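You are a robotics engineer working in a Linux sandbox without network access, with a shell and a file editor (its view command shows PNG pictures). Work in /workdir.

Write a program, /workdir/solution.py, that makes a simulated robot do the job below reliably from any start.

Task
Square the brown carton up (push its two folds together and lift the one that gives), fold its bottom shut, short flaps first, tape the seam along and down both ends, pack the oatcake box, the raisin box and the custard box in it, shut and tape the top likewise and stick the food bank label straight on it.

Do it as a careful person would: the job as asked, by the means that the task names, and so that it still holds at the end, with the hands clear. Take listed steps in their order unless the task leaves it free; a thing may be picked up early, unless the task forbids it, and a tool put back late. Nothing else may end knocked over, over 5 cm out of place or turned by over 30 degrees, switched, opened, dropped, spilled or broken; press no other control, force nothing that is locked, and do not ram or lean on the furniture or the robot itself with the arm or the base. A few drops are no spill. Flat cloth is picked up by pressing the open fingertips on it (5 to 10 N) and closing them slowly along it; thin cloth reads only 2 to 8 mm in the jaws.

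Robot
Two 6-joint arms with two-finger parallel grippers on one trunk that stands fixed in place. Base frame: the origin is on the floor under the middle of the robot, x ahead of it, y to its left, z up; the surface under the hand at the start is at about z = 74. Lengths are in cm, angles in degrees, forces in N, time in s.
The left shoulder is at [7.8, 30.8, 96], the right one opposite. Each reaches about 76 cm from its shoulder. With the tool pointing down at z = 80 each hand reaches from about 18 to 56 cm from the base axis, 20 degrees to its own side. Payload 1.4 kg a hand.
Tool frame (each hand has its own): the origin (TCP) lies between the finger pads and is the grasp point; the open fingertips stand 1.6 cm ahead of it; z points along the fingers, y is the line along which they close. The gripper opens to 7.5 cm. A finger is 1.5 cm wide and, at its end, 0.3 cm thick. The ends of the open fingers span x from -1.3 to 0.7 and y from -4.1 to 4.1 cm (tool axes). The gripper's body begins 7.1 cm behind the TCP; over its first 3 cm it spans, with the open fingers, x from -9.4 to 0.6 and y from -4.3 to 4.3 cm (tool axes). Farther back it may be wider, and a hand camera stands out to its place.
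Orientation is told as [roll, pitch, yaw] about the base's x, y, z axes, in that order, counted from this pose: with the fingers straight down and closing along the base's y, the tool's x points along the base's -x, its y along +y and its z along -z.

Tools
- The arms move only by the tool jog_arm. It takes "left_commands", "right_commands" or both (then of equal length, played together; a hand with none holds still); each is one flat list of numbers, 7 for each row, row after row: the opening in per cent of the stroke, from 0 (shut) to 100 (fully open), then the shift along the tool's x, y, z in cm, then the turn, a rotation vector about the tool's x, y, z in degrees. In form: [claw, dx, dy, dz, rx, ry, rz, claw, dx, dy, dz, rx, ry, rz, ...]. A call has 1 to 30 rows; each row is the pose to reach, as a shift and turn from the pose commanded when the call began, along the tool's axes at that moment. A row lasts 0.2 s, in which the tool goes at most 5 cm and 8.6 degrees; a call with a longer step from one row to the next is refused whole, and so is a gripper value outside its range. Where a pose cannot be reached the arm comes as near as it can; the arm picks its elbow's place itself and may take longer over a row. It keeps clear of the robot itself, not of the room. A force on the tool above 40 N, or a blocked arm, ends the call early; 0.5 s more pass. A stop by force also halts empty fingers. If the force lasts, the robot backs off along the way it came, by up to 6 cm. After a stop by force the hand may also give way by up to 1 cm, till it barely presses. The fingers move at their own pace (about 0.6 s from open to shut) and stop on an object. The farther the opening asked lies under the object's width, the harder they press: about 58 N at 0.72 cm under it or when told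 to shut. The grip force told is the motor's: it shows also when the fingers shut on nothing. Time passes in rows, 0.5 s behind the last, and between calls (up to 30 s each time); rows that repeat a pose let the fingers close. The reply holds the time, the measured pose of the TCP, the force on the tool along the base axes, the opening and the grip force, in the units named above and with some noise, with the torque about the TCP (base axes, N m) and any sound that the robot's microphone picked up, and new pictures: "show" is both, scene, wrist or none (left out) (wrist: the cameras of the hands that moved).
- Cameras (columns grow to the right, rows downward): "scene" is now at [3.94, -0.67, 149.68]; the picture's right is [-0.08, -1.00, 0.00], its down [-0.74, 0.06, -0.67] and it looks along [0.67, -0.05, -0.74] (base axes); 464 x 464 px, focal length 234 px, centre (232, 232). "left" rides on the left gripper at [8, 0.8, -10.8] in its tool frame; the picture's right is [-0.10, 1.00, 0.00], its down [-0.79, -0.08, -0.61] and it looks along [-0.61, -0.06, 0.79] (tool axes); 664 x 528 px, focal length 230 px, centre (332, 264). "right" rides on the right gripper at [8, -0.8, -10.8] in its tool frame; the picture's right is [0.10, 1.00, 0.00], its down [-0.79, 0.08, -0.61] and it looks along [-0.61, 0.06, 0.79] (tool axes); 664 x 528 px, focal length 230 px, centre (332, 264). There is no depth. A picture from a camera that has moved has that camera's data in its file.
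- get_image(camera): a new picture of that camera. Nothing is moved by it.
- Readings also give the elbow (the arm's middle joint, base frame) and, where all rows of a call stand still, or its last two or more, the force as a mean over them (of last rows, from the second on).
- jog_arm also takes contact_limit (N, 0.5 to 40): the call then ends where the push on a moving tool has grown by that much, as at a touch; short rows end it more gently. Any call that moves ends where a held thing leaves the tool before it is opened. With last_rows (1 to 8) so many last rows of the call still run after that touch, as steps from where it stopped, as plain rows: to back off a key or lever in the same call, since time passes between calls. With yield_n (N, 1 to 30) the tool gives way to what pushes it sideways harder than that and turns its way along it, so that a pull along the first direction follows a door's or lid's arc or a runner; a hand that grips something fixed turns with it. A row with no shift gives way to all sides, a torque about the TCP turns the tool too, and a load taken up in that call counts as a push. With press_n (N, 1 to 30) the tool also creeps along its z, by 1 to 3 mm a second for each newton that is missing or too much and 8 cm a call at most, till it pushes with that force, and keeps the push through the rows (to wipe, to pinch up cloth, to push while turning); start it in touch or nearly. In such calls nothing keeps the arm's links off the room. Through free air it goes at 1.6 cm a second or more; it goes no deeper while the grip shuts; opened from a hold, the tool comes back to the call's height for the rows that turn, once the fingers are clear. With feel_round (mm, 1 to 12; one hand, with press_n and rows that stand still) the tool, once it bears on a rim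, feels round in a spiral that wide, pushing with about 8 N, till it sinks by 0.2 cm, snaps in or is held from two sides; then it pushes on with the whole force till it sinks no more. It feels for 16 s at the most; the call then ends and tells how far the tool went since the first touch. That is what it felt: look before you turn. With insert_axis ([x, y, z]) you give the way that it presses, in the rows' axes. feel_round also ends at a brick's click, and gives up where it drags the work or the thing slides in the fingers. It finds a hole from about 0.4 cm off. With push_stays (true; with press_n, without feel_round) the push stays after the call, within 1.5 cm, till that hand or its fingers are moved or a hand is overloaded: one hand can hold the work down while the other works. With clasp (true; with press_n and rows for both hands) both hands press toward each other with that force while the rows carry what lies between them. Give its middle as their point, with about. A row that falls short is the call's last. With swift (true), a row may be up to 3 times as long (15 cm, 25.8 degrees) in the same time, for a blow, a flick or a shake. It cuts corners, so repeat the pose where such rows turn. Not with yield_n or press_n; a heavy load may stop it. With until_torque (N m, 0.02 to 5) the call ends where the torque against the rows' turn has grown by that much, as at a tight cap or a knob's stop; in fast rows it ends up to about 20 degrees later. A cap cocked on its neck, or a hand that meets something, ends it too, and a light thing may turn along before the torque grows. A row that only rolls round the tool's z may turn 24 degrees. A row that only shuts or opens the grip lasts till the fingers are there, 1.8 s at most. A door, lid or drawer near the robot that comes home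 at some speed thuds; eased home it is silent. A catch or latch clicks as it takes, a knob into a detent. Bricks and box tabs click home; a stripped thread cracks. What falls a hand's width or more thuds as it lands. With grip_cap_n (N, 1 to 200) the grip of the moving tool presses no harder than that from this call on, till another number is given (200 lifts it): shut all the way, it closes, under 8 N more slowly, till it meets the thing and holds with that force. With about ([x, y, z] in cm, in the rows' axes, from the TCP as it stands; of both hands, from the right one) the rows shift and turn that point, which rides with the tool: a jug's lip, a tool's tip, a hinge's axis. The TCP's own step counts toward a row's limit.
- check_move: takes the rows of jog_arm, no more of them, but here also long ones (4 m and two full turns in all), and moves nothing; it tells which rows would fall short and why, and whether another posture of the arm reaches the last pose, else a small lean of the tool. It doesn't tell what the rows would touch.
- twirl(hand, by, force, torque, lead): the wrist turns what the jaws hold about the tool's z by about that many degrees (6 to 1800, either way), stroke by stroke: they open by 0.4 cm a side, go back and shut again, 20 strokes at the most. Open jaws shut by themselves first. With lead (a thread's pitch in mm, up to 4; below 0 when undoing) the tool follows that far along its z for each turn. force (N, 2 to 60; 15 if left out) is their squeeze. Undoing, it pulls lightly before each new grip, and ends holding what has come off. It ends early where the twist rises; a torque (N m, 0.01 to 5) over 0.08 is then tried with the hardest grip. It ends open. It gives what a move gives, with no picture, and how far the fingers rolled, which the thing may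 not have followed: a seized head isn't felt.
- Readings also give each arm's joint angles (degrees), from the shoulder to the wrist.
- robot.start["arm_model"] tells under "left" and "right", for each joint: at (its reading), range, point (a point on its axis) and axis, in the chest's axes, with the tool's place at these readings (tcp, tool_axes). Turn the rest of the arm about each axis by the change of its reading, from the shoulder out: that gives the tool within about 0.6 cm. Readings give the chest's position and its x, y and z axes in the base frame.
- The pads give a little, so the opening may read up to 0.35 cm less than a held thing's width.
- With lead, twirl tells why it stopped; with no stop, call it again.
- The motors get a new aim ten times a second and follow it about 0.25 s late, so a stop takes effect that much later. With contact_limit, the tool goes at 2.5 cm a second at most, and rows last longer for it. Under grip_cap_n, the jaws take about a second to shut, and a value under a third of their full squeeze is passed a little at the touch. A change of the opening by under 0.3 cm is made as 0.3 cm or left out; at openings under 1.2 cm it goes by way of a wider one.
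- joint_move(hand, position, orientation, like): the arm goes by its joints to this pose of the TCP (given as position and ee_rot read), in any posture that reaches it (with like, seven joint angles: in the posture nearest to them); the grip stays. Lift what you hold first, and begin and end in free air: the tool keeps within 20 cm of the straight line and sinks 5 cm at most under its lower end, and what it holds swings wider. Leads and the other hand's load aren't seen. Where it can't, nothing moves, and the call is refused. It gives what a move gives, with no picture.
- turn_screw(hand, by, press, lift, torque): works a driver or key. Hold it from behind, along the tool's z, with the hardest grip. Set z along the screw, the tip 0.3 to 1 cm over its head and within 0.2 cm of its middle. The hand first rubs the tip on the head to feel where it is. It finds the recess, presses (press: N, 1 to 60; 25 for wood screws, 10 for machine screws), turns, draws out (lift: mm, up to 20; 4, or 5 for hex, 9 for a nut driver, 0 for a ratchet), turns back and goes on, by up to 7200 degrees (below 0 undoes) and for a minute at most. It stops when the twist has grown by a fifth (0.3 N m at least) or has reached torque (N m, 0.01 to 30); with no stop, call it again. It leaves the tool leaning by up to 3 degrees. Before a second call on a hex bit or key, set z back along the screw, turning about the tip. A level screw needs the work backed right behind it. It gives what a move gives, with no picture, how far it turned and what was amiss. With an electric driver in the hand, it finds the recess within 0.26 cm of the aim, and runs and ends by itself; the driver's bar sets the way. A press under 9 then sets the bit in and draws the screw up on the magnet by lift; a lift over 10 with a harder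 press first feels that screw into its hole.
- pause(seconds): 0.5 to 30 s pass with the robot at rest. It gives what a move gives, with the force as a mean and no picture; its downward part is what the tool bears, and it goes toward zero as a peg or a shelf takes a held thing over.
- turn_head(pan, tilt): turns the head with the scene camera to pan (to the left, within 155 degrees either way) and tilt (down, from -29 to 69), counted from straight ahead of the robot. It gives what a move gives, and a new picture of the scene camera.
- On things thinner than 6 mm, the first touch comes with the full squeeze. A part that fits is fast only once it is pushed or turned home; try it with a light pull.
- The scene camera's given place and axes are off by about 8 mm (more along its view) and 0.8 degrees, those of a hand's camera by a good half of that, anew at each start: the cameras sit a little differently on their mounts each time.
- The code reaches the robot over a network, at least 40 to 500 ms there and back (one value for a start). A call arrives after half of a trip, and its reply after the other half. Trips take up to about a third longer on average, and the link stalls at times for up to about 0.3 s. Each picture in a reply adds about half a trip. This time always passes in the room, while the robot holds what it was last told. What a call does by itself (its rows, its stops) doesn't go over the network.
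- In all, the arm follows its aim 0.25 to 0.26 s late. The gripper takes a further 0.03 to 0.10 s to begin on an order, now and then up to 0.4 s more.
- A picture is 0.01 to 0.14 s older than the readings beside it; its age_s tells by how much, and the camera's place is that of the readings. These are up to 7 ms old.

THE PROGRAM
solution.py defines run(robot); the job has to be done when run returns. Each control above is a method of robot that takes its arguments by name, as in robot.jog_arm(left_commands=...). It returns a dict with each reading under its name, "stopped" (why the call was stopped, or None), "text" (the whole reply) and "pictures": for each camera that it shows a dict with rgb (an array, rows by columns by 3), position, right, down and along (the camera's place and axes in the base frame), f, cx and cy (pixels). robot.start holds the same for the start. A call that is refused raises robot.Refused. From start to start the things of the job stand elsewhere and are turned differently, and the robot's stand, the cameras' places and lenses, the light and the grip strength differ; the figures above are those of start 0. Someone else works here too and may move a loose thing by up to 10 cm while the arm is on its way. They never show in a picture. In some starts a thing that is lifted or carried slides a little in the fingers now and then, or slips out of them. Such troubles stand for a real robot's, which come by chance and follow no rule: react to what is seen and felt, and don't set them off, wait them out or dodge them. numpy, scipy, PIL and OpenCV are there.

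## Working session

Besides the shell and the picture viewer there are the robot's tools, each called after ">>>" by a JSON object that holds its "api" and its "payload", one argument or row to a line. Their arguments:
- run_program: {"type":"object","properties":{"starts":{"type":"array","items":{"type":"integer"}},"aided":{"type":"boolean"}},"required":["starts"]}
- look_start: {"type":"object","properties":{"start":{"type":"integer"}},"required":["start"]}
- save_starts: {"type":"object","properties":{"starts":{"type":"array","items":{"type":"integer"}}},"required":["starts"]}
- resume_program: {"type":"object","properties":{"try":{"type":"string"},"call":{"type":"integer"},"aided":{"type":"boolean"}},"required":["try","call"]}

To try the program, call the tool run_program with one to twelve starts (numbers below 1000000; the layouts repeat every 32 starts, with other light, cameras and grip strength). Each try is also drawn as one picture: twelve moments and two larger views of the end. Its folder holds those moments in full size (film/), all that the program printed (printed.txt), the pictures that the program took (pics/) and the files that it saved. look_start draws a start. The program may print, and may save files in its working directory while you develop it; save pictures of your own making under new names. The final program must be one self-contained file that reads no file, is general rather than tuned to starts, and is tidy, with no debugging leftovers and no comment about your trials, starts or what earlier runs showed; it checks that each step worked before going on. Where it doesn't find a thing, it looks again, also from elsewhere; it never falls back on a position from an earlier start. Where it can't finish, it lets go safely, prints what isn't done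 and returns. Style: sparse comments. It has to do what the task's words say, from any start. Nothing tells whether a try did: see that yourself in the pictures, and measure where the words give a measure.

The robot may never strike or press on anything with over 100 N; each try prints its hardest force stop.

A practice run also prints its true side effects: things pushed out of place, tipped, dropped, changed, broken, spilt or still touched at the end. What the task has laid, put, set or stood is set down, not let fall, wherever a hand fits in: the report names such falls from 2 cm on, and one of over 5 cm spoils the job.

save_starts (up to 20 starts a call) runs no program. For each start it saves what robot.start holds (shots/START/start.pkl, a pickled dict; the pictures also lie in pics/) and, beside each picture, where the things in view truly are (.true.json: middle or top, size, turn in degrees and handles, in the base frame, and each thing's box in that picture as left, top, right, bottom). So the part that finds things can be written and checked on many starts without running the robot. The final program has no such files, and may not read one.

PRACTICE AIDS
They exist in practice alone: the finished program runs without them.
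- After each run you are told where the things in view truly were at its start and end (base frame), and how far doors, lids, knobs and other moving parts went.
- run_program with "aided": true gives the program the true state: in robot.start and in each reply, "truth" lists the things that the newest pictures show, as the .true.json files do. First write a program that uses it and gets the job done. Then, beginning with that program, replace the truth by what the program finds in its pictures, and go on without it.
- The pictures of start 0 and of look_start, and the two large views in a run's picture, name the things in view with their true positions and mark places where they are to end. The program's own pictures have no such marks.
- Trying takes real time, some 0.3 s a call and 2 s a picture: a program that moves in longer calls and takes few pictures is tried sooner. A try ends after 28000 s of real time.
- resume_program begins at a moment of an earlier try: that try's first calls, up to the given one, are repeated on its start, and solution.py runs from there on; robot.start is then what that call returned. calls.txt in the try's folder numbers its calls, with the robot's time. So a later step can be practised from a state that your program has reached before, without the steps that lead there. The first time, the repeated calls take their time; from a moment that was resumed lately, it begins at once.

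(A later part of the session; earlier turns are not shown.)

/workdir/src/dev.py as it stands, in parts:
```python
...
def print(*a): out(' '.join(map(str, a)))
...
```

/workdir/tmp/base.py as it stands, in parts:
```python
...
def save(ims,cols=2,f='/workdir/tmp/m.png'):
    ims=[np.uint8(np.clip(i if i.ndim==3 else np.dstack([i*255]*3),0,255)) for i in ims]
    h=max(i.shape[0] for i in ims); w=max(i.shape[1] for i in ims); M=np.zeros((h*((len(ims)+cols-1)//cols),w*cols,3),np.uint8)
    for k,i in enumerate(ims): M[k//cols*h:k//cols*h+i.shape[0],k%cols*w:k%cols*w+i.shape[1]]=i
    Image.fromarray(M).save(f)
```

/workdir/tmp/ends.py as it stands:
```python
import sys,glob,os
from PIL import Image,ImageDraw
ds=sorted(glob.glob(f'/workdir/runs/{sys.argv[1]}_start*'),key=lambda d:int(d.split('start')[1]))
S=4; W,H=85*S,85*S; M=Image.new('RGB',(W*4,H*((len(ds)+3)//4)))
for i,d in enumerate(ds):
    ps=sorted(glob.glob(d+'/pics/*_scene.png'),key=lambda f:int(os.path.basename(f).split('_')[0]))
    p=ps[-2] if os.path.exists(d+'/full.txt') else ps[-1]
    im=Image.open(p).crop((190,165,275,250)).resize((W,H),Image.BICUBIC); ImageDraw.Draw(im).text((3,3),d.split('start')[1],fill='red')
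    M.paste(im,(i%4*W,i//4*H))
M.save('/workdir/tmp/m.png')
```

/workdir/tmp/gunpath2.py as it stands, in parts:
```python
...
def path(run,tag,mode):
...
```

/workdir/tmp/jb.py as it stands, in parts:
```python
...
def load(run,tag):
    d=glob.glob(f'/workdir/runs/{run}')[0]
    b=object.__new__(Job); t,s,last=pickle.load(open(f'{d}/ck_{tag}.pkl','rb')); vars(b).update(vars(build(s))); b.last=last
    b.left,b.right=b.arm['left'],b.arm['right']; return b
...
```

```bash
cd /workdir && cmp solution.py sol199.py && echo same; python3 tmp/ends.py 199; python3 tmp/lab.py 199; ls; wc -l solution.py
```

```text
same
6154 -1 -1.3 3.0 | 6170 -1 -1.2 3.8 | 6145 -1 -0.7 3.4 | 6148 -1 0.2 3.3 | 6161 -1 1.0 3.6 | 6162 -1 2.0 3.3 | 6175 -1 2.8 4.5 | 6163 -1 3.0 3.6 | 6166 1 0.2 2.7 | 6169 1 0.2 3.7 | 6167 1 0.8 3.7 | 6151 1 4.2 3.0 | __pycache__
dry.py
dry2.py
ed.py
fin.py
lg.sh
m.py
mk.py
mk.sh
old
pics
pt.py
runs
shots
sol180.py
sol185.py
sol189.py
sol192.py
sol196.py
sol199.py
soln.py
solution.py
src
src_bak1
src_bak108
src_bak123
src_bak130
src_bak141
src_bak143
src_bak147
src_bak154
src_bak158
src_bak168
src_bak173
src_bak180
src_bak184
src_bak189
src_bak192
src_bak196
src_bak199
src_bak2
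src_bak3
start0
tmp
v.py
2212 solution.py
```

View /workdir/tmp/m.png

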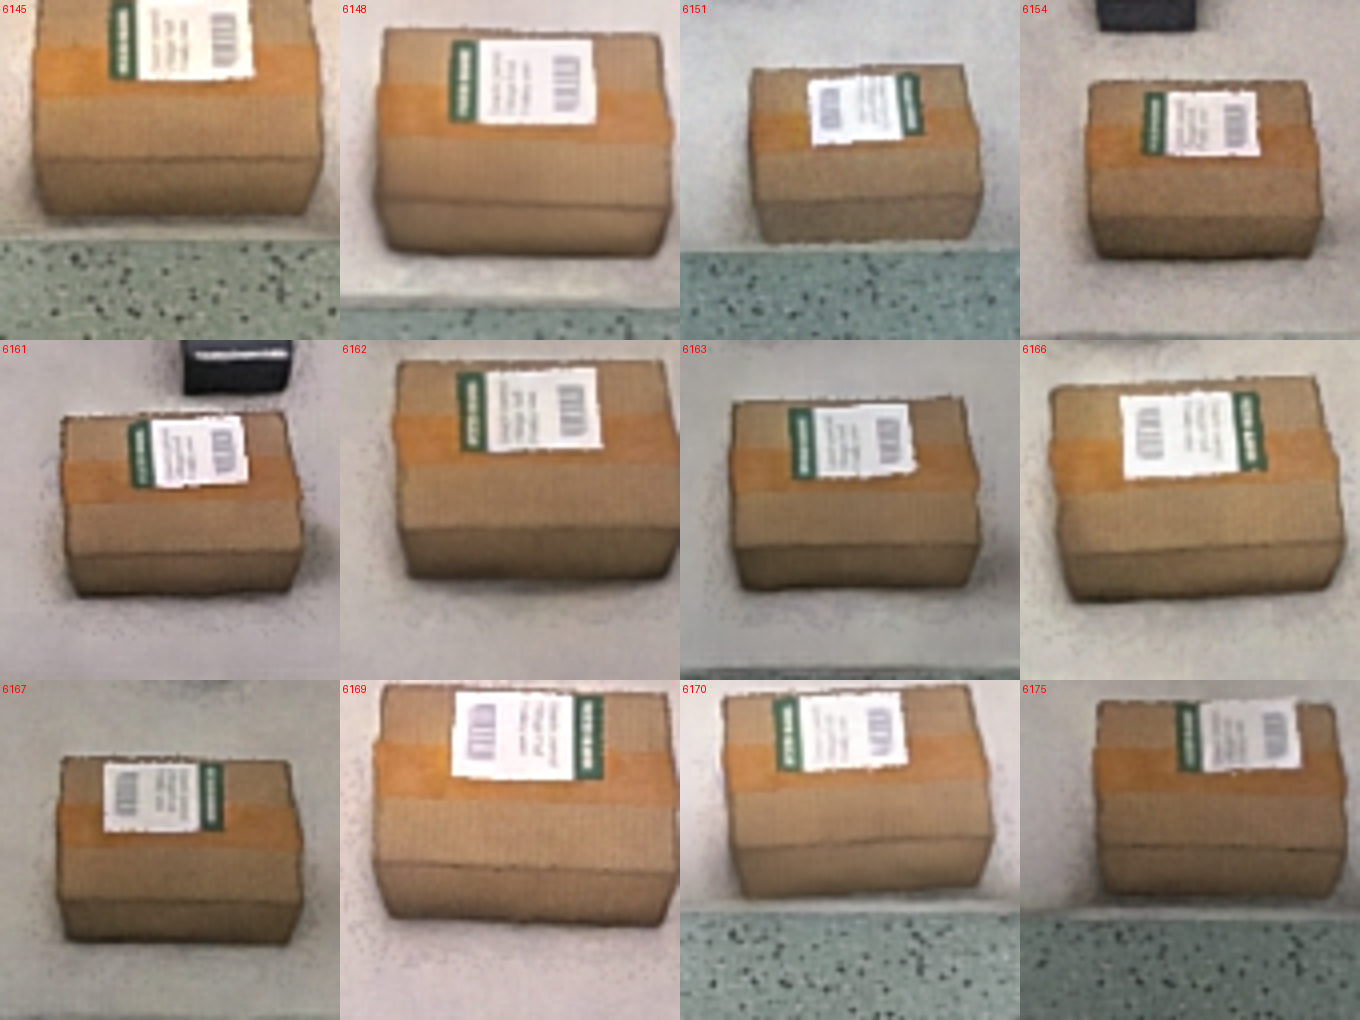

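```bash
cd /workdir && cat tmp/lab.py; grep -n "def \|^class " solution.py | sed -n 1,220p
```

```text
import sys,glob,os,json,pickle; sys.path.insert(0,'/workdir')
from sol185 import *
from PIL import Image
def pic(f):
    d=json.load(open(f[:-4]+'.json')); d['rgb']=np.array(Image.open(f).convert('RGB')); return d
out=[]
for d in sorted(sum((glob.glob(f'/workdir/runs/{r}_start*') for r in sys.argv[1:]),[])):
    if 'labelled' not in open(d+'/printed.txt').read(): continue
    P=sorted(glob.glob(d+'/pics/*.png'),key=lambda f:int(os.path.basename(f).split('_')[0]))[3:]
    C=[l.split() for l in open(d+'/calls.txt') if l[0].isdigit()]
    N=[int(c[0]) for c in C if c[3] in('get_image','turn_head')]
    mount=find_mount(pic(P[0]))
    def sight(f):
        v=View(pic(f),mount); return Sight(v,table_shade(v)[0])
    e,s_=sight(P[1]).table(); top=Block((e+26,s_-63,TABLE),0,(52,126,5)); F=standing(UPRIGHT)
    k=max(i for i in range(1,len(P)-1) if 'scene' in P[i] and 'scene' not in P[i-1] and 'scene' in P[i+1] and 7<=N[i+1]-N[i]<=16 and i<len(P)-3 and 'scene' in P[i+2])
    hand=P[k-1].split('_')[-1][:-4]; s=SIDE[hand]
    def card(f):
        S=sight(f); return S,S.card(top,S.gun(top),F)
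    c0=card(P[k-2])[1]; S,c1=card(P[-1])
    hover=Block(c0.at(-2.5,5*s,UPRIGHT+.2),c0.yaw,LABEL); end=Block(hover.at(0,-5.5*s,3),hover.yaw,LABEL)
    seen=sight(P[k]).label_end(end,s); L=S.stuck_label(c1,Block(c1.at(z=UPRIGHT+.2),c1.yaw,LABEL))
    if not seen: print(d,'none'); continue
    o=c0.W.T@(seen.foot-end.foot); p=c1.W.T@(L.foot-c1.foot)
    out.append((d.split('/')[-1],P[k],s,c0.yaw,wrap(seen.yaw-c0.yaw,90),o[0],o[1],c1.yaw,wrap(L.yaw-c1.yaw,180),p[0],p[1]))
pickle.dump(out,open('/workdir/tmp/lab.pkl','wb'))
for r in sorted(out,key=lambda r:(r[2],r[8])): print(r[0][-4:],r[2],' '.join(f'{v:.1f}' for v in (r[8],r[9])),end=' | ')
15:def A(*v):
19:def norm(v):
23:def unit(v):
27:def sin(a):
31:def cos(a):
35:def wrap(a, period=360):
39:def heading(v):
43:def rotv(v):
47:def logr(R):
51:def rpy(r, p, y):
55:def to_rpy(R):
59:def frame(z, x):
65:def lean(way, tilt, roll=0):
79:def ik(hand, p, R):
98:def chain(hand, q):
115:def fk(hand, q):
119:def give(hand, q, point, force):
134:def balls(hand, q, width=0):
144:def off_plate(s):
149:def apart(a, b):
153:class Block:
156:    def __init__(self, foot, yaw, size):
159:    def at(self, x=0, y=0, z=0):
162:    def corners(self):
166:    def rim(self):
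172:    def gap(self, s):
183:class Trouble(Exception):
187:class Aim:
190:    def __init__(self, p, R, at=TIP, f=(0, 0, 0), grip=None):
193:    def point(self, at):
196:    def but(self, by=(0, 0, 0), **changes):
201:    def joints(self, hand):
208:class Arm:
209:    def __init__(self, hand, reading):
215:    def read(self, reading):
220:    def settle(self, pressing=False):
226:    def point(self, at=None):
229:    def command(self, aim):
241:def between(hand, a, b, t, swing):
251:def span(a, b, step, turn):
255:class Body:
256:    def __init__(self, robot):
262:    def blocks(self, *without):
265:    def take(self, reply):
271:    def move(self, left=None, right=None, step=4.0, turn=7.5, hold=0, swing=False, **options):
290:    def play(self, rows, **options):
320:    def play_on(self, queue, **options):
327:    def steady(self, *hands, within=0.15, tries=3):
342:    def shape(self, hand, q):
350:    def leeway(self, q, hands):
355:    def routes(self, start, goal):
356:        def raised(q, by, hands):
371:    def travel(self, left=None, right=None, **options):
402:    def rest(self, *hands):
409:    def align(self, arm):
435:class Gun(Block):
438:    def __init__(self, foot, yaw, size=(0, 0, 0)):
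441:    def rim(self):
444:    def gap(self, s):
448:class Tumbled(Gun):
452:    def __init__(self, foot, yaw, lie):
457:    def at(self, x=0, y=0, z=0):
460:    def faces(self, eye):
464:def eased(hand, aim, most=45):
471:def box_aim(box, grasp, up=0, grip=None):
480:def pack_grasps(name):
484:def pack_way(carton, size, count):
495:def off_body(hand, aims, margin):
497:    def gap(aim):
504:def drag_aim(flat, hand, z, f=(0, 0, 0)):
510:def pin_aims(flat):
512:    def aim(x, f, pitch, side=28, roll=100):
520:def raise_aim(flat, floor, angle, out=0, f=0):
531:def upend_aim(lying, angle, pitch=None, depth=2.5, up=0.5, grip=0):
538:def corner(carton, skew, far, left):
543:def flap_axes(carton, hand, long, angle):
549:def flap_aim(carton, hinge, hand, long, angle, out=0, push=0, down=0):
563:def spread_aim(carton, hinge, hand, out, up=0, push=0):
569:def hold_aim(carton, hinge, z, f=0, brace=0):
573:def swivel_aim(gun, turn, up=0, grip=None):
577:def fallen_aims(gun):
583:def carried_aims(gun, aim, place):
590:def gun_aim(gun, up=0, grip=100):
594:def roller_aim(carton, hinge, roller, y, z, fy=0, fz=0):
599:def inspect_aim(carton, hinge):
603:def clasp_aim(centre, way, reach, hand, tilt, out=0, f=0, lead=0):
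610:def shove_aim(carton, hand, way, out=0):
616:def topple_aim(carton, edge, hand, angle, out=0, f=0):
624:def label_aim(label, hand, depth, up, grip, tilt):
628:def stick_aim(place, hand, tilt, back, up, grip=0):
633:def rub_aim(place, hand, x, y, up, f=0):
638:def spacing(a, b):
642:def blend(a, b, t, period=180):
652:class View:
655:    def __init__(self, picture, mount=(0, 0, 0, 0, 0, 0)):
661:    def pixels(self, points):
665:    def rays(self, pixels):
669:    def onto(self, pixels, z):
675:def sample(image, pixels):
680:def grid(xs, ys, z):
684:def fit_mount(picture, edges, crossing, reaches, spread):
692:        def misfit(m):
702:def find_mount(picture):
704:    def crossing(pixels):
717:def table_shade(view):
725:    def terms(p):
739:def ramp(v, low, high):
743:def colours(shade):
761:def blobs(mask, join=1):
768:def fingers(shade):
772:def find_hand_mount(picture, white, arm):
784:def paint(shape, outlines, zoom=1, holes=0):
793:def match(view, mask, model, starts, steps, seen, holes=0):
804:    def cover(numbers):
807:    def score(numbers):
811:    def climb(numbers, sizes):
829:def filled(mask, pixels):
835:def cuboid(size):
839:def drum(gun, radius, levels):
843:def handle(gun):
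847:def red_parts(x, y, yaw):
852:def gun_parts(gun, eye):
859:def feeder_parts(x, y, yaw):
865:def tube_parts(x, y, yaw, angle):
870:class Form:
873:    def __init__(self, size, model=None, turns=range(-90, 90, 15), more=((),)):
877:def standing(hinge, short=90, near=90, far=90):
879:    def parts(x, y, yaw):
888:def limp_parts(x, y, yaw, skew):
899:def unfolded(carton, form):
904:class Sight:
907:    def __init__(self, view, white, arms=()):
916:    def area(self, points):
919:    def share(self, kind, points):
922:    def patches(self, kind, region, least, join=0.3, seen=1):
924:        def scale(p):
930:    def table(self):
938:    def box(self, name, region):
940:        def model(x, y, yaw, nearer):
953:    def gun(self, region):
965:    def tumbled_gun(self, region, carton, guess=None):
967:        def starts(lie):
976:        def fitted(lie):
977:            def model(x, y, yaw):
980:            def overlap(parts, found):
1000:    def label(self, region):
1013:    def label_again(self, label, R):
1015:        def model(*by):
1023:    def card(self, region, gun, form, guess=None):
1043:    def open_above(self, carton):
1050:    def near_flap(self, carton, hinge):
1057:    def far_flap(self, carton, hinge):
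1064:    def tape(self, points, bare):
1068:    def taped(self, carton, height, side):
1070:        def strip(*xs):
1075:    def tape_down(self, carton, hinge):
1077:        def strip(*xs):
1082:    def along_seam(self, carton, hinge):
1084:        def crossing(pixels):
1098:    def roller(self, carton, hinge, y):
1109:    def seam(self, view, carton, hinge, beyond):
1117:    def label_end(self, guess, side):
1130:    def stuck_label(self, carton, place):
1131:        def model(x, y, yaw):
1141:class Worker(Body):
1142:    def __init__(self, robot):
1151:    def slack(self, hand, aims, *without):
1163:    def go(self, left=None, right=None, **options):
1167:    def one(self, hand, aims, **options):
1170:    def both(self, aims, **options):
1173:    def leave(self, hand):
1177:    def wait(self, seconds):
1180:    def look(self):
1186:    def peer(self, hand):
1194:    def seek(self, name, finder):
1211:    def survey(self):
1220:    def find_gun(self):
1221:        def finder(sight):
1228:    def find_label(self, needed):
1229:        def finder(sight):
1235:    def likeliest(self, sight, forms, guesses=()):
1239:    def find_carton(self, *forms):
1245:    def expect(self, place, form=None):
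1249:    def unmoved(self, name, old, new, within):
1254:    def confirm_carton(self):
1258:    def check_loads(self):
1267:    def back_off(self):
1288:    def attempt(self, step, *args, tries=10):
1301:class Job(Worker):
1302:    def begin(self):
1309:    def make_room(self):
1334:    def spot(self):
1342:    def verge(self):
1346:    def grasps(self, name, options):
1355:    def lift_box(self, name, grasp):
1376:    def release(self, by):
1380:    def set_box(self, name, place, grasp):
1387:    def parking(self, name, grasp, handy):
1403:    def park(self, name):
1414:    def draw(self, name):
1429:    def clear_table(self):
1443:    def opening_slack(self, flat):
1459:    def flat_place(self, flat):
1469:    def drag(self, flat, place, angle):
1482:    def find_fold(self):
1486:    def lay_out(self):
1497:    def pin(self, flat):
1499:        def aim(x, z, press=0):
1532:    def see_fold(self, flat):
1541:    def square_up(self):
1569:    def tip_up(self, lying, spot):
1590:    def stand_up(self, hinge, form):
1610:    def clasp(self, aim, force):
1622:    def swing(self, goal, turn, lying=False):
1624:        def aim(h, out, f, t=0, up=0):
1638:    def shove(self, by):
1651:    def position(self, place=None, taped_end=False):
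1671:    def topple(self):
1673:        def aim(h, out, f, angle=0):
1690:    def touch_flaps(self, aims, confirm=True):
```

```bash
cd /workdir && grep -n "#" solution.py | head -80; echo; grep -n "open(\|truth\|pickle\|imwrite\|\.save\|import " solution.py; ls runs | tail -15
```

```text
70:# ---------------------------------------------------------------- arm model
125:# ---------------------------------------------------------------- arm shape
176:# ---------------------------------------------------------------- motion
419:# ---------------------------------------------------------------- the things, and the hands' poses on them
646:# ---------------------------------------------------------------- vision
1139:# ---------------------------------------------------------------- looking and recovering
1299:# ---------------------------------------------------------------- the job
1339:    # ------------------------------------------------------------ boxes
1441:    # ------------------------------------------------------------ squaring up
1447:            # Only a short flap comes near, and the label's free end yields to it.
1510:        # After a miss the tip comes in lower, keeps going ahead as it presses, and settles for less.
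1565:        if self.find_fold()[1] < 70:  # stiff card stays a little askew till the short flaps hold it
1608:    # ------------------------------------------------------------ moving the carton
1664:                idle = np.clip(idle - off[0] / 2, -2.5, 2.5) * (stroke * off[0] < 0)  # makes up for a shove that fell short
1688:    # ------------------------------------------------------------ flaps
1868:    # ------------------------------------------------------------ tape
2013:            aside = np.interp(y, (1 - LONG, 2.5 - LONG, 3), A(0.1, 0.3, 0.46) * askew - (0.4, 0.45, 0.6))  # pressed on, the gun straightens
2084:    # ------------------------------------------------------------ packing
2107:        if len(self.packed) == 1 and short > 1.2:  # a finger stands on the first box: edge that one aside
2118:        if name in self.things or not self.inside(name):  # a box that slipped may have landed inside
2124:    # ------------------------------------------------------------ label
2137:        label = Block(label.foot + self.arm[hand].R[:, 2] * 0.8 * (self.missed.count('label') % 3), label.yaw, LABEL)  # deeper after a miss

2:import re
3:from contextlib import suppress
4:from itertools import combinations, permutations, product, zip_longest
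6:import cv2
7:import numpy as np
8:from scipy.optimize import least_squares
9:from scipy.spatial.transform import Rotation as Rot
198_start4118
198_start5142
198_start6147
199_start6145
199_start6148
199_start6151
199_start6154
199_start6161
199_start6162
199_start6163
199_start6166
199_start6167
199_start6169
199_start6170
199_start6175
```

```bash
cd /workdir && sed -n 419,434p solution.py; sed -n 624,637p solution.py; sed -n 1117,1138p solution.py; sed -n 2124,2212p solution.py
```

```text
# ---------------------------------------------------------------- the things, and the hands' poses on them

LONG, WIDE, WALL, FLAP = 11.2, 7.7, 10.1, 7.5
FLAT, TUBE, LYING = A(25.2, 37.4, 1.3), A(25.2, 22.8, 15.8), A(17.9, 22.8, 15.8)
UPTURNED, UPRIGHT = 17.7, 10.6
LONG_STEPS = 12, 18, 24, 30, 36, 43, 50, 58, 66, 74, 82, 90
BOXES = {'oatcake box': A(13, 5.6, 4), 'raisin box': A(10, 5.4, 3.6), 'custard box': A(11, 5.5, 4.2)}
LABEL, FEEDER = A(11.4, 7.6, 7.5), A(11.8, 12, 7.5)
HOLDS = {'oatcake box': (-1, -10), 'raisin box': (0, -10), 'custard box': (-1.8, 0)}
GUN_GRIP = frame(A(cos(60), 0, -sin(60)), A(1, 0, 1))
HEAD = {'pan': 0, 'tilt': 69}
LOOKOUT = {hand: Aim((30, 36 * s, 106), lean(-35 * s, 22), TCP, grip=100) for hand, s in SIDE.items()}
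HANDLE, HUB, ROLLER = A(2.3, 0, -0.8), A(12.8, 2.7, 0), A(23.4, -3.4, 0)
GUN_BALLS = np.array([[-4, 0, 0, 2.2], [0, 0, 0, 2.2], [4, 0, 0, 2.2], [*HUB, 5.6], [18, -1, 0, 3.5], [*ROLLER, 2]])


def label_aim(label, hand, depth, up, grip, tilt):
    return Aim(label.at(depth - 5.7, 0, 7.5 + up), label.W @ lean(0, tilt, 90 * SIDE[hand]), grip=grip)


def stick_aim(place, hand, tilt, back, up, grip=0):
    s = SIDE[hand]
    return Aim(place.at(0, s * (3.8 + back), up), place.W @ lean(-90 * s, tilt, 90 * s), grip=grip)


def rub_aim(place, hand, x, y, up, f=0):
    s = SIDE[hand]
    return Aim(place.at(x, s * y, up), place.W @ lean(-90 * s, 40), f=-Z * f, grip=0)


    def label_end(self, guess, side):
        """The free end of the held label, against the card below it; the hand is on the given side."""
        xs, ys = np.arange(-6, 6, 0.15), np.arange(-4, 4, 0.15)
        paper = 1 - self.share('card', [[guess.at(x, side * y) for y in ys] for x in xs])
        k = np.argmax(paper.sum(0) * 0.15 > 4.5)
        run = paper[:, k + 2:k + 6].mean(1) if 0 < k < len(ys) - 9 else xs * 0
        if not 6 < run.sum() * 0.15 < 9.5:
            return None
        middle = xs @ run / run.sum() - 0.5
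        rows = np.abs(xs - middle) < 3.1
        slope, y = np.polyfit(xs[rows] - middle, side * (ys[k + 8] - paper[rows, :k + 8].sum(1) * 0.15), 1)
        return Block(guess.at(middle, y), guess.yaw + heading((1, slope)), LABEL)

    def stuck_label(self, carton, place):
        def model(x, y, yaw):
            return [Block((x, y, place.foot[2]), yaw, (LABEL[1], LABEL[0], 0)).corners()]

        top = self.area(Block(place.foot, place.yaw, (2 * WIDE - 1, 2 * LONG - 1.6, 0)).corners())
        (x, y, yaw), fit = match(self.view, 1 - self.mask['card'], model, [(*place.foot[:2], place.yaw)], (0.6, 0.6, 4), top)
        return Block((x, y, place.foot[2]), yaw, LABEL) if fit > 0.65 else None


    # ------------------------------------------------------------ label

    def take_label(self):
        """Pinches the end that overhangs the feeder and peels the label off; returns the hand and its tilt."""
        def rating(hand, tilt):
            way = [label_aim(label, hand, *at, 50, tilt) for at in ((-3, 2), (1.4, -0.7), (2.3, 0.7), (-2, 12))]
            return min(self.slack(hand, way, 'feeder'), 2.5) - tilt / 50

        self.find_label(True)
        label = self.label
        hand, tilt = max(product(HANDS, (48, 55, 62, 68)), key=lambda way: rating(*way) - (way[1] < 55))
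        self.travel(**{hand: label_aim(label, hand, -3, 2, 50, tilt)})
        label = self.unmoved('label', label, self.peer(hand).label_again(label, self.arm[hand].R), 3)
        label = Block(label.foot + self.arm[hand].R[:, 2] * 0.8 * (self.missed.count('label') % 3), label.yaw, LABEL)  # deeper after a miss
        self.one(hand, label_aim(label, hand, -1.2, 0.9, 50, tilt))
        self.steady(hand)
        self.one(hand, label_aim(label, hand, 1.4, -0.7, 50, tilt), step=1)
        self.arm[hand].loose = True
        self.one(hand, label_aim(label, hand, 1.8, -0.1, 12, tilt), hold=2)
        self.one(hand, label_aim(label, hand, 2.3, 0.7, 0, tilt), hold=5, grip_cap_n=15)
        self.one(hand, [label_aim(label, hand, 1.7, 4, 0, tilt), label_aim(label, hand, -2, 12, 0, tilt)], step=1.5)
        self.arm[hand].held = np.array([[0, 0, 4, 4], [0, 1.5 * SIDE[hand], 8.5, 4]])
        return hand, tilt

    def stick_label(self):
        limit = self.things['feeder'].corners()[:, 0].min() - 21
        carton = self.position(Block((max(min(39, limit), self.edge + 9, 33), -1, TABLE), 0, LABEL))
        hand, tilt = self.holder = self.holder or self.take_label()
        other, s = HANDS[hand == 'left'], SIDE[hand]
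        hover = Block(carton.at(-2.5, 5 * s, UPRIGHT + 0.2), carton.yaw, LABEL)
        self.travel(**{hand: stick_aim(hover, hand, tilt, -3, 11)})
        self.steady(hand)
        self.confirm_carton()
        end = Block(hover.at(0, -5.5 * s, 3), hover.yaw, LABEL)
        seen = self.sight.label_end(end, s)
        self.arm[hand].held = self.holder = None
        if seen is None:
            self.arm[hand].loose = False
            self.missed.append('label')
            raise Trouble('the label is not in the hand')
        aside = (seen.foot - end.at(0.45)) @ carton.W @ X
        skew = 0.6 * wrap(seen.yaw - carton.yaw, 90) + 0.5 * heading((9.7, s * aside))
        place = Block(carton.at(3.35, 0, UPRIGHT + 0.2), carton.yaw - np.clip(skew, -6, 6), LABEL)
        self.one(hand, stick_aim(place, hand, tilt, -3, 10.5))
        self.steady(hand)
        self.one(hand, [stick_aim(place, hand, tilt, -9.7 * (1 - cos(a)), 0.7 + 9.7 * sin(a)) for a in (48, 36, 24, 12, 0)], step=0.8)
        self.travel(**{other: rub_aim(place, other, 0, 4, 5)})
        self.one(other, [rub_aim(place, other, 0, *more) for more in ((3.8, 0), (3.8, 0, 6), (3.8, 1), (0.3, 1.5), (0.3, 0), (0.3, 0, 9))], step=1)
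        self.one(hand, stick_aim(place, hand, tilt, 0.3, 1.2, 20), hold=3)
        self.one(hand, [stick_aim(place, hand, tilt, 4.5, 1.2, 20), stick_aim(place, hand, tilt, 12, 6, 20)], step=0.8)
        self.arm[hand].loose = False
        self.one(other, [rub_aim(place, other, 0, 0.3, up) for up in (0, 1.5, 6)], step=1.5)

    def smooth_label(self):
        """Presses the label down all over, and checks that it lies straight."""
        carton = self.position()
        label = self.sight.stuck_label(carton, Block(carton.at(z=UPRIGHT + 0.2), carton.yaw, LABEL))
        if label is None or abs(wrap(label.yaw - carton.yaw, 180)) > 8:
            raise Trouble('the label does not lie straight on the top')
        self.travel(rub_aim(label, 'left', 0, -3.8, 4))
        self.confirm_carton()
        for y, x in product((-3.8, 0, 3.8), (-2.2, 2.2)):
            self.go([rub_aim(label, 'left', x, y, *more) for more in ((1.5,), (0,), (0, 6), (0,), (1.5,))], step=1.5)
        self.go(self.left.aim.but(Z * 4))

    def plan(self):
        def shut(end):
            return [(f'fold the {end} short flaps', self.fold_short), (f'fold the {end} long flaps', self.fold_long),
                    (f'tape one end of the {end}', self.tape_end, False), (f'tape the other end of the {end}', self.tape_end, True)]

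        return [('find the things', self.begin), ('clear the table', self.clear_table), ('make room', self.make_room),
                ('square the carton up', self.square_up), ('stand it on end', self.stand_up, UPTURNED, TUBE_FORM), *shut('bottom'),
                ('tip it over', self.topple), ('stand it upright', self.stand_up, UPRIGHT, LYING_FORM),
                *((f'pack the {name}', self.pack, name) for name in BOXES), *shut('top'),
                ('stick the label on', self.stick_label), ('press the label down', self.smooth_label), ('put the tape gun back', self.stow_gun)]


def run(robot):
    job = Job(robot)
    steps = job.plan()
    try:
        while steps:
            job.attempt(*steps[0][1:])
            del steps[0]
        print('The carton is packed, taped and labelled.')
    except Trouble as trouble:
        print(f"Stopped: {trouble}. Not done: {', '.join(step[0] for step in steps)}.")
        with suppress(Trouble):
            job.rest()
```

```bash
cd /workdir && python3 tmp/lab.py 189 192 196 199; echo; python3 - <<'E'
import pickle
for r in sorted(pickle.load(open('/workdir/tmp/lab.pkl','rb')),key=lambda r:r[9]): print(r[0],r[2],' '.join(f'{v:6.1f}' for v in r[3:]))
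E
cat runs/199_start6175/printed.txt | tail -40
```

```text
4120 -1 -3.8 3.6 | 6156 -1 -3.2 3.0 | 6154 -1 -1.3 3.0 | 5130 -1 -1.2 3.6 | 6158 -1 -1.2 3.9 | 6170 -1 -1.2 3.8 | 6145 -1 -0.7 3.4 | 6148 -1 0.2 3.3 | 5137 -1 0.5 3.3 | 4127 -1 0.8 4.6 | 5121 -1 0.8 3.3 | 4122 -1 1.0 3.8 | 6161 -1 1.0 3.6 | 5124 -1 1.2 3.3 | 6144 -1 1.5 3.0 | 5140 -1 2.0 3.7 | 6152 -1 2.0 3.6 | 6162 -1 2.0 3.3 | 6153 -1 2.8 4.1 | 6175 -1 2.8 4.5 | 4114 -1 3.0 2.8 | 6163 -1 3.0 3.6 | 4126 1 -2.8 2.7 | 6160 1 -2.8 4.1 | 4118 1 -1.7 3.2 | 4124 1 -1.2 3.6 | 5145 1 -1.2 3.9 | 6155 1 -1.2 3.5 | 4125 1 -1.0 2.9 | 4111 1 -0.7 3.5 | 4121 1 -0.5 3.9 | 4123 1 -0.5 3.6 | 6146 1 -0.5 3.1 | 5133 1 -0.4 3.5 | 5150 1 -0.2 3.8 | 5135 1 0.0 3.4 | 6166 1 0.2 2.7 | 6169 1 0.2 3.7 | 4150 1 0.5 2.7 | 5127 1 0.5 3.5 | 6147 1 0.5 2.9 | 6172 1 0.7 3.6 | 6150 1 0.8 2.9 | 6167 1 0.8 3.7 | 5142 1 2.0 1.9 | 6149 1 2.2 3.2 | 6151 1 4.2 3.0 | 
192_start5142 1    0.0   -4.8   -0.6   -1.8    3.7    2.0    1.9   -0.9
189_start4150 1    0.0   -1.4    0.9   -1.4    3.8    0.5    2.7   -0.2
189_start4126 1    2.3    0.7    0.4   -0.7    2.6   -2.8    2.7   -0.3
199_start6166 1    0.4   -0.1    0.5   -1.3    3.4    0.2    2.7   -0.2
189_start4114 -1    0.0   -2.5   -0.3    0.5    2.6    3.0    2.8    0.2
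196_start6150 1    1.9    3.1   -0.0   -0.5    2.2    0.8    2.9    0.1
196_start6147 1    4.1    2.0    0.6   -1.2    4.9    0.5    2.9   -0.4
189_start4125 1   -0.7    2.8    0.6    0.1    0.0   -1.0    2.9    1.2
196_start6144 -1    1.9    1.9    1.0    0.8    1.5    1.5    3.0   -0.3
199_start6154 -1    0.4   -0.7    0.1    0.4    0.4   -1.3    3.0    0.1
199_start6151 1    1.9   -0.1   -0.7   -0.8    1.5    4.2    3.0   -0.3
196_start6156 -1    1.1   -0.9   -0.4   -1.4    1.5   -3.2    3.0   -1.5
196_start6146 1    0.7   -1.9    0.0    0.4   -0.1   -0.5    3.1    0.5
196_start6149 1    2.3    0.1   -0.2   -0.1    2.6    2.2    3.2    0.0
189_start4118 1    3.0   -0.4    0.9   -1.4    3.4   -1.7    3.2   -0.4
199_start6148 -1   -0.4    1.0    0.4    0.5   -0.4    0.2    3.3    0.0
192_start5124 -1    0.4   -0.2    0.1    0.7    0.0    1.2    3.3    0.6
199_start6162 -1    0.0   -0.0   -0.1    0.7    0.8    2.0    3.3    0.5
192_start5121 -1    0.4   -1.7    1.0    1.4    0.4    0.8    3.3    0.8
192_start5137 -1    0.7    2.9   -0.5   -1.4    1.9    0.5    3.3   -1.0
199_start6145 -1    0.8   -0.6    1.2    0.4    0.7   -0.7    3.4   -0.5
192_start5135 1    6.8    4.2    1.4   -1.5    7.5    0.0    3.4    0.0
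192_start5133 1    0.0   -0.3    0.8    0.2   -0.7   -0.4    3.5    0.8
192_start5127 1    4.1   -3.4    1.4    0.5    3.8    0.5    3.5    1.7
189_start4111 1    3.4    3.1    1.6   -1.5    2.3   -0.7    3.5    0.1
196_start6155 1    4.1    0.7    0.8   -1.0    4.5   -1.2    3.5   -0.8
189_start4120 -1    0.8    2.3   -0.5   -0.6    3.7   -3.8    3.6   -0.8
199_start6163 -1    2.2   -1.3    0.8    0.5    0.4    3.0    3.6    0.1
189_start4123 1   -0.8    0.3    1.0    0.2   -1.5   -0.5    3.6    0.8
196_start6172 1   -0.4   -5.7    0.7    0.3   -0.8    0.7    3.6    0.9
196_start6152 -1   -0.4   -1.6    0.6    0.4   -0.4    2.0    3.6    0.2
199_start6161 -1    1.1   -0.1   -0.3   -1.3    2.6    1.0    3.6   -0.9
189_start4124 1    4.1    0.9    0.9   -0.4    4.1   -1.2    3.6   -0.0
192_start5130 -1    0.4   -1.6    0.5    0.7    0.4   -1.2    3.6   -0.0
192_start5140 -1   -0.1   -4.1    0.6    1.9   -0.4    2.0    3.7    1.3
199_start6169 1    2.2   -3.3   -0.5   -0.2   -1.5    0.2    3.7   -0.1
199_start6167 1   -0.4   -3.0    0.4    0.9   -0.4    0.8    3.7    1.4
199_start6170 -1    4.1   -0.5   -0.2    0.9    4.9   -1.2    3.8    1.0
189_start4122 -1    6.7   -0.9    0.1    1.4    6.0    1.0    3.8    2.0
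192_start5150 1    3.8   -1.6    1.1   -0.8    4.1   -0.2    3.8   -0.5
196_start6158 -1    0.0   -0.7    1.4   -1.6    1.5   -1.2    3.9   -1.9
192_start5145 1    1.1   -3.2    0.5    0.9   -0.4   -1.2    3.9    1.2
189_start4121 1    1.1   -4.4    0.2    0.7    0.8   -0.5    3.9    0.9
196_start6153 -1    0.7   -2.8    1.2   -0.8   -0.7    2.8    4.1   -1.3
196_start6160 1    2.2    3.0    1.2    0.6    2.2   -2.8    4.1    0.4
199_start6175 -1    0.7    2.1    1.1   -1.8    0.0    2.8    4.5   -1.9
189_start4127 -1   -7.1    3.9    1.6   -1.4   -8.2    0.8    4.6   -1.6
The carton is packed, taped and labelled.
```

```bash
cd /workdir && grep -n "place = Block(carton.at(" src_bak*/job.py | head -30; ls runs/199_start6175; cat runs/199_start6175/calls.txt | tail -5; ls start0 start0/pics
```

```text
src_bak168/job.py:1011:        place = Block(carton.at(3.35, 0, UPRIGHT + 0.2), carton.yaw - np.clip(0.6 * wrap(seen.yaw - carton.yaw, 90), -4, 4), LABEL)
src_bak173/job.py:1027:        place = Block(carton.at(3.35, 0, UPRIGHT + 0.2), carton.yaw - np.clip(0.6 * wrap(seen.yaw - carton.yaw, 90), -4, 4), LABEL)
src_bak180/job.py:1041:        place = Block(carton.at(3.35, 0, UPRIGHT + 0.2), carton.yaw - np.clip(0.6 * wrap(seen.yaw - carton.yaw, 90), -4, 4), LABEL)
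src_bak184/job.py:1062:        place = Block(carton.at(3.35, 0, UPRIGHT + 0.2), carton.yaw - np.clip(0.6 * wrap(seen.yaw - carton.yaw, 90), -4, 4), LABEL)
src_bak189/job.py:1068:        place = Block(carton.at(3.35, 0, UPRIGHT + 0.2), carton.yaw - np.clip(skew, -6, 6), LABEL)
src_bak192/job.py:1068:        place = Block(carton.at(3.35, 0, UPRIGHT + 0.2), carton.yaw - np.clip(skew, -6, 6), LABEL)
src_bak196/job.py:1068:        place = Block(carton.at(3.35, 0, UPRIGHT + 0.2), carton.yaw - np.clip(skew, -6, 6), LABEL)
src_bak199/job.py:1070:        place = Block(carton.at(3.35, 0, UPRIGHT + 0.2), carton.yaw - np.clip(skew, -6, 6), LABEL)
calls.txt
film
film.png
pics
printed.txt
solution.py
817 1439.4 s jog_arm
818 1440.4 s jog_arm
819 1443.4 s jog_arm
820 1443.5 s get_image
821 1443.9 s get_image
start0:
pics

start0/pics:
000_left.json
000_left.png
000_right.json
000_right.png
000_scene.json
000_scene.png
```

View /workdir/runs/199_start6175/film.png

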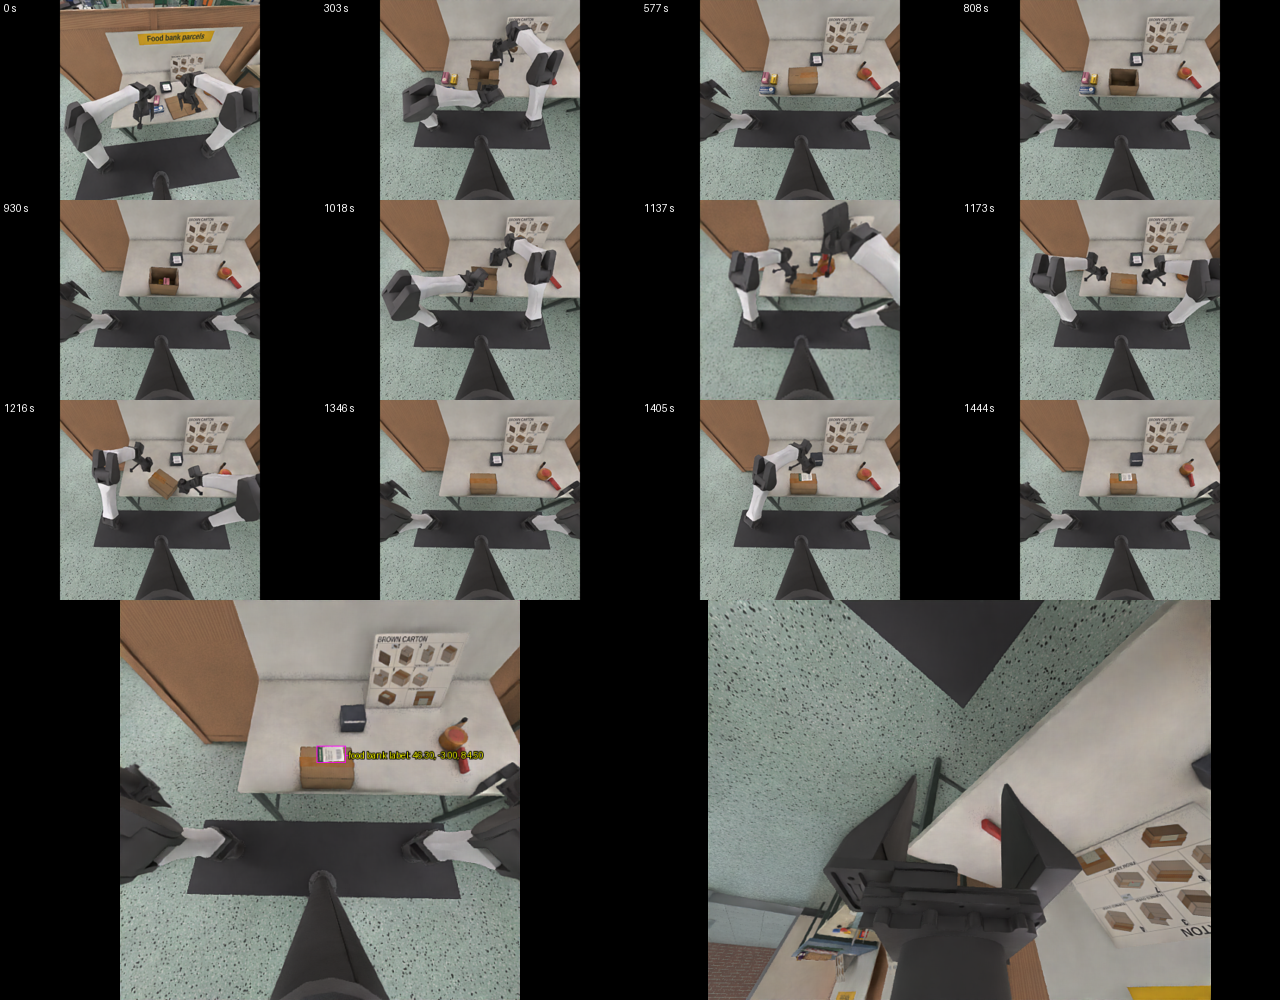

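```bash
cd /workdir && for d in src_bak108 src_bak123 src_bak130 src_bak141 src_bak147 src_bak154 src_bak158; do echo == $d; grep -n -A22 "def stick_label\|def stick(" $d/job.py | grep -n "carton.at\|#\|\"\"\"" ; done
```

```text
== src_bak108
6:802-        hover, goal = (Block(carton.at(x, s * y, UPRIGHT + 0.2), carton.yaw, LABEL) for x, y in ((-2.5, 5), (2.6, 0)))
== src_bak123
6:857-        hover, goal = (Block(carton.at(x, s * y, UPRIGHT + 0.2), carton.yaw, LABEL) for x, y in ((-2.5, 5), (2.6, 0)))
== src_bak130
6:869-        hover, goal = (Block(carton.at(x, s * y, UPRIGHT + 0.2), carton.yaw, LABEL) for x, y in ((-2.5, 5), (2.6, 0)))
== src_bak141
6:931-        hover, goal = (Block(carton.at(x, s * y, UPRIGHT + 0.2), carton.yaw, LABEL) for x, y in ((-2.5, 5), (2.6, 0)))
== src_bak147
6:973-        hover, place = (Block(carton.at(x, s * y, UPRIGHT + 0.2), carton.yaw, LABEL) for x, y in ((-2.5, 5), (2.6, 0)))
== src_bak154
6:989-        hover, place = (Block(carton.at(x, s * y, UPRIGHT + 0.2), carton.yaw, LABEL) for x, y in ((-2.5, 5), (2.6, 0)))
== src_bak158
6:992-        hover, place = (Block(carton.at(x, s * y, UPRIGHT + 0.2), carton.yaw, LABEL) for x, y in ((-2.5, 5), (2.6, 0)))
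```

```bash
cd /workdir && ls tmp | grep -i "post\|card\|sheet\|instr" ; ls pics | head -30; ls runs/199_start6175/film; ls runs/199_start6175/pics | grep -v json | grep -v scene | head -40
```

```text
00_0s.png
01_303s.png
02_577s.png
03_808s.png
04_930s.png
05_1018s.png
06_1137s.png
07_1173s.png
08_1216s.png
09_1346s.png
10_1405s.png
11_1444s.png
000_left.png
000_right.png
009_left.png
029_left.png
055_left.png
276_right.png
304_right.png
318_left.png
352_right.png
406_right.png
418_left.png
452_right.png
481_left.png
503_left.png
508_left.png
530_left.png
535_left.png
554_left.png
650_right.png
666_right.png
679_left.png
711_right.png
763_right.png
776_left.png
809_right.png
814_right.png
851_right.png
```

```bash
cd /workdir && python3 - <<'E'
import glob,os
from PIL import Image
ims=[]
for d in sorted(glob.glob('runs/199_start*'))[:6]:
    P=sorted(glob.glob(d+'/pics/*.png'),key=lambda f:int(os.path.basename(f).split('_')[0]))
    H=[p for p in P if 'scene' not in p]
    ims.append(Image.open(H[-1]).convert('RGB'))
W=Image.new('RGB',(664*3,528*2))
for i,m in enumerate(ims): W.paste(m,(664*(i%3),528*(i//3)))
W.save('tmp/m.png')
E
```

```text
(no output)
```

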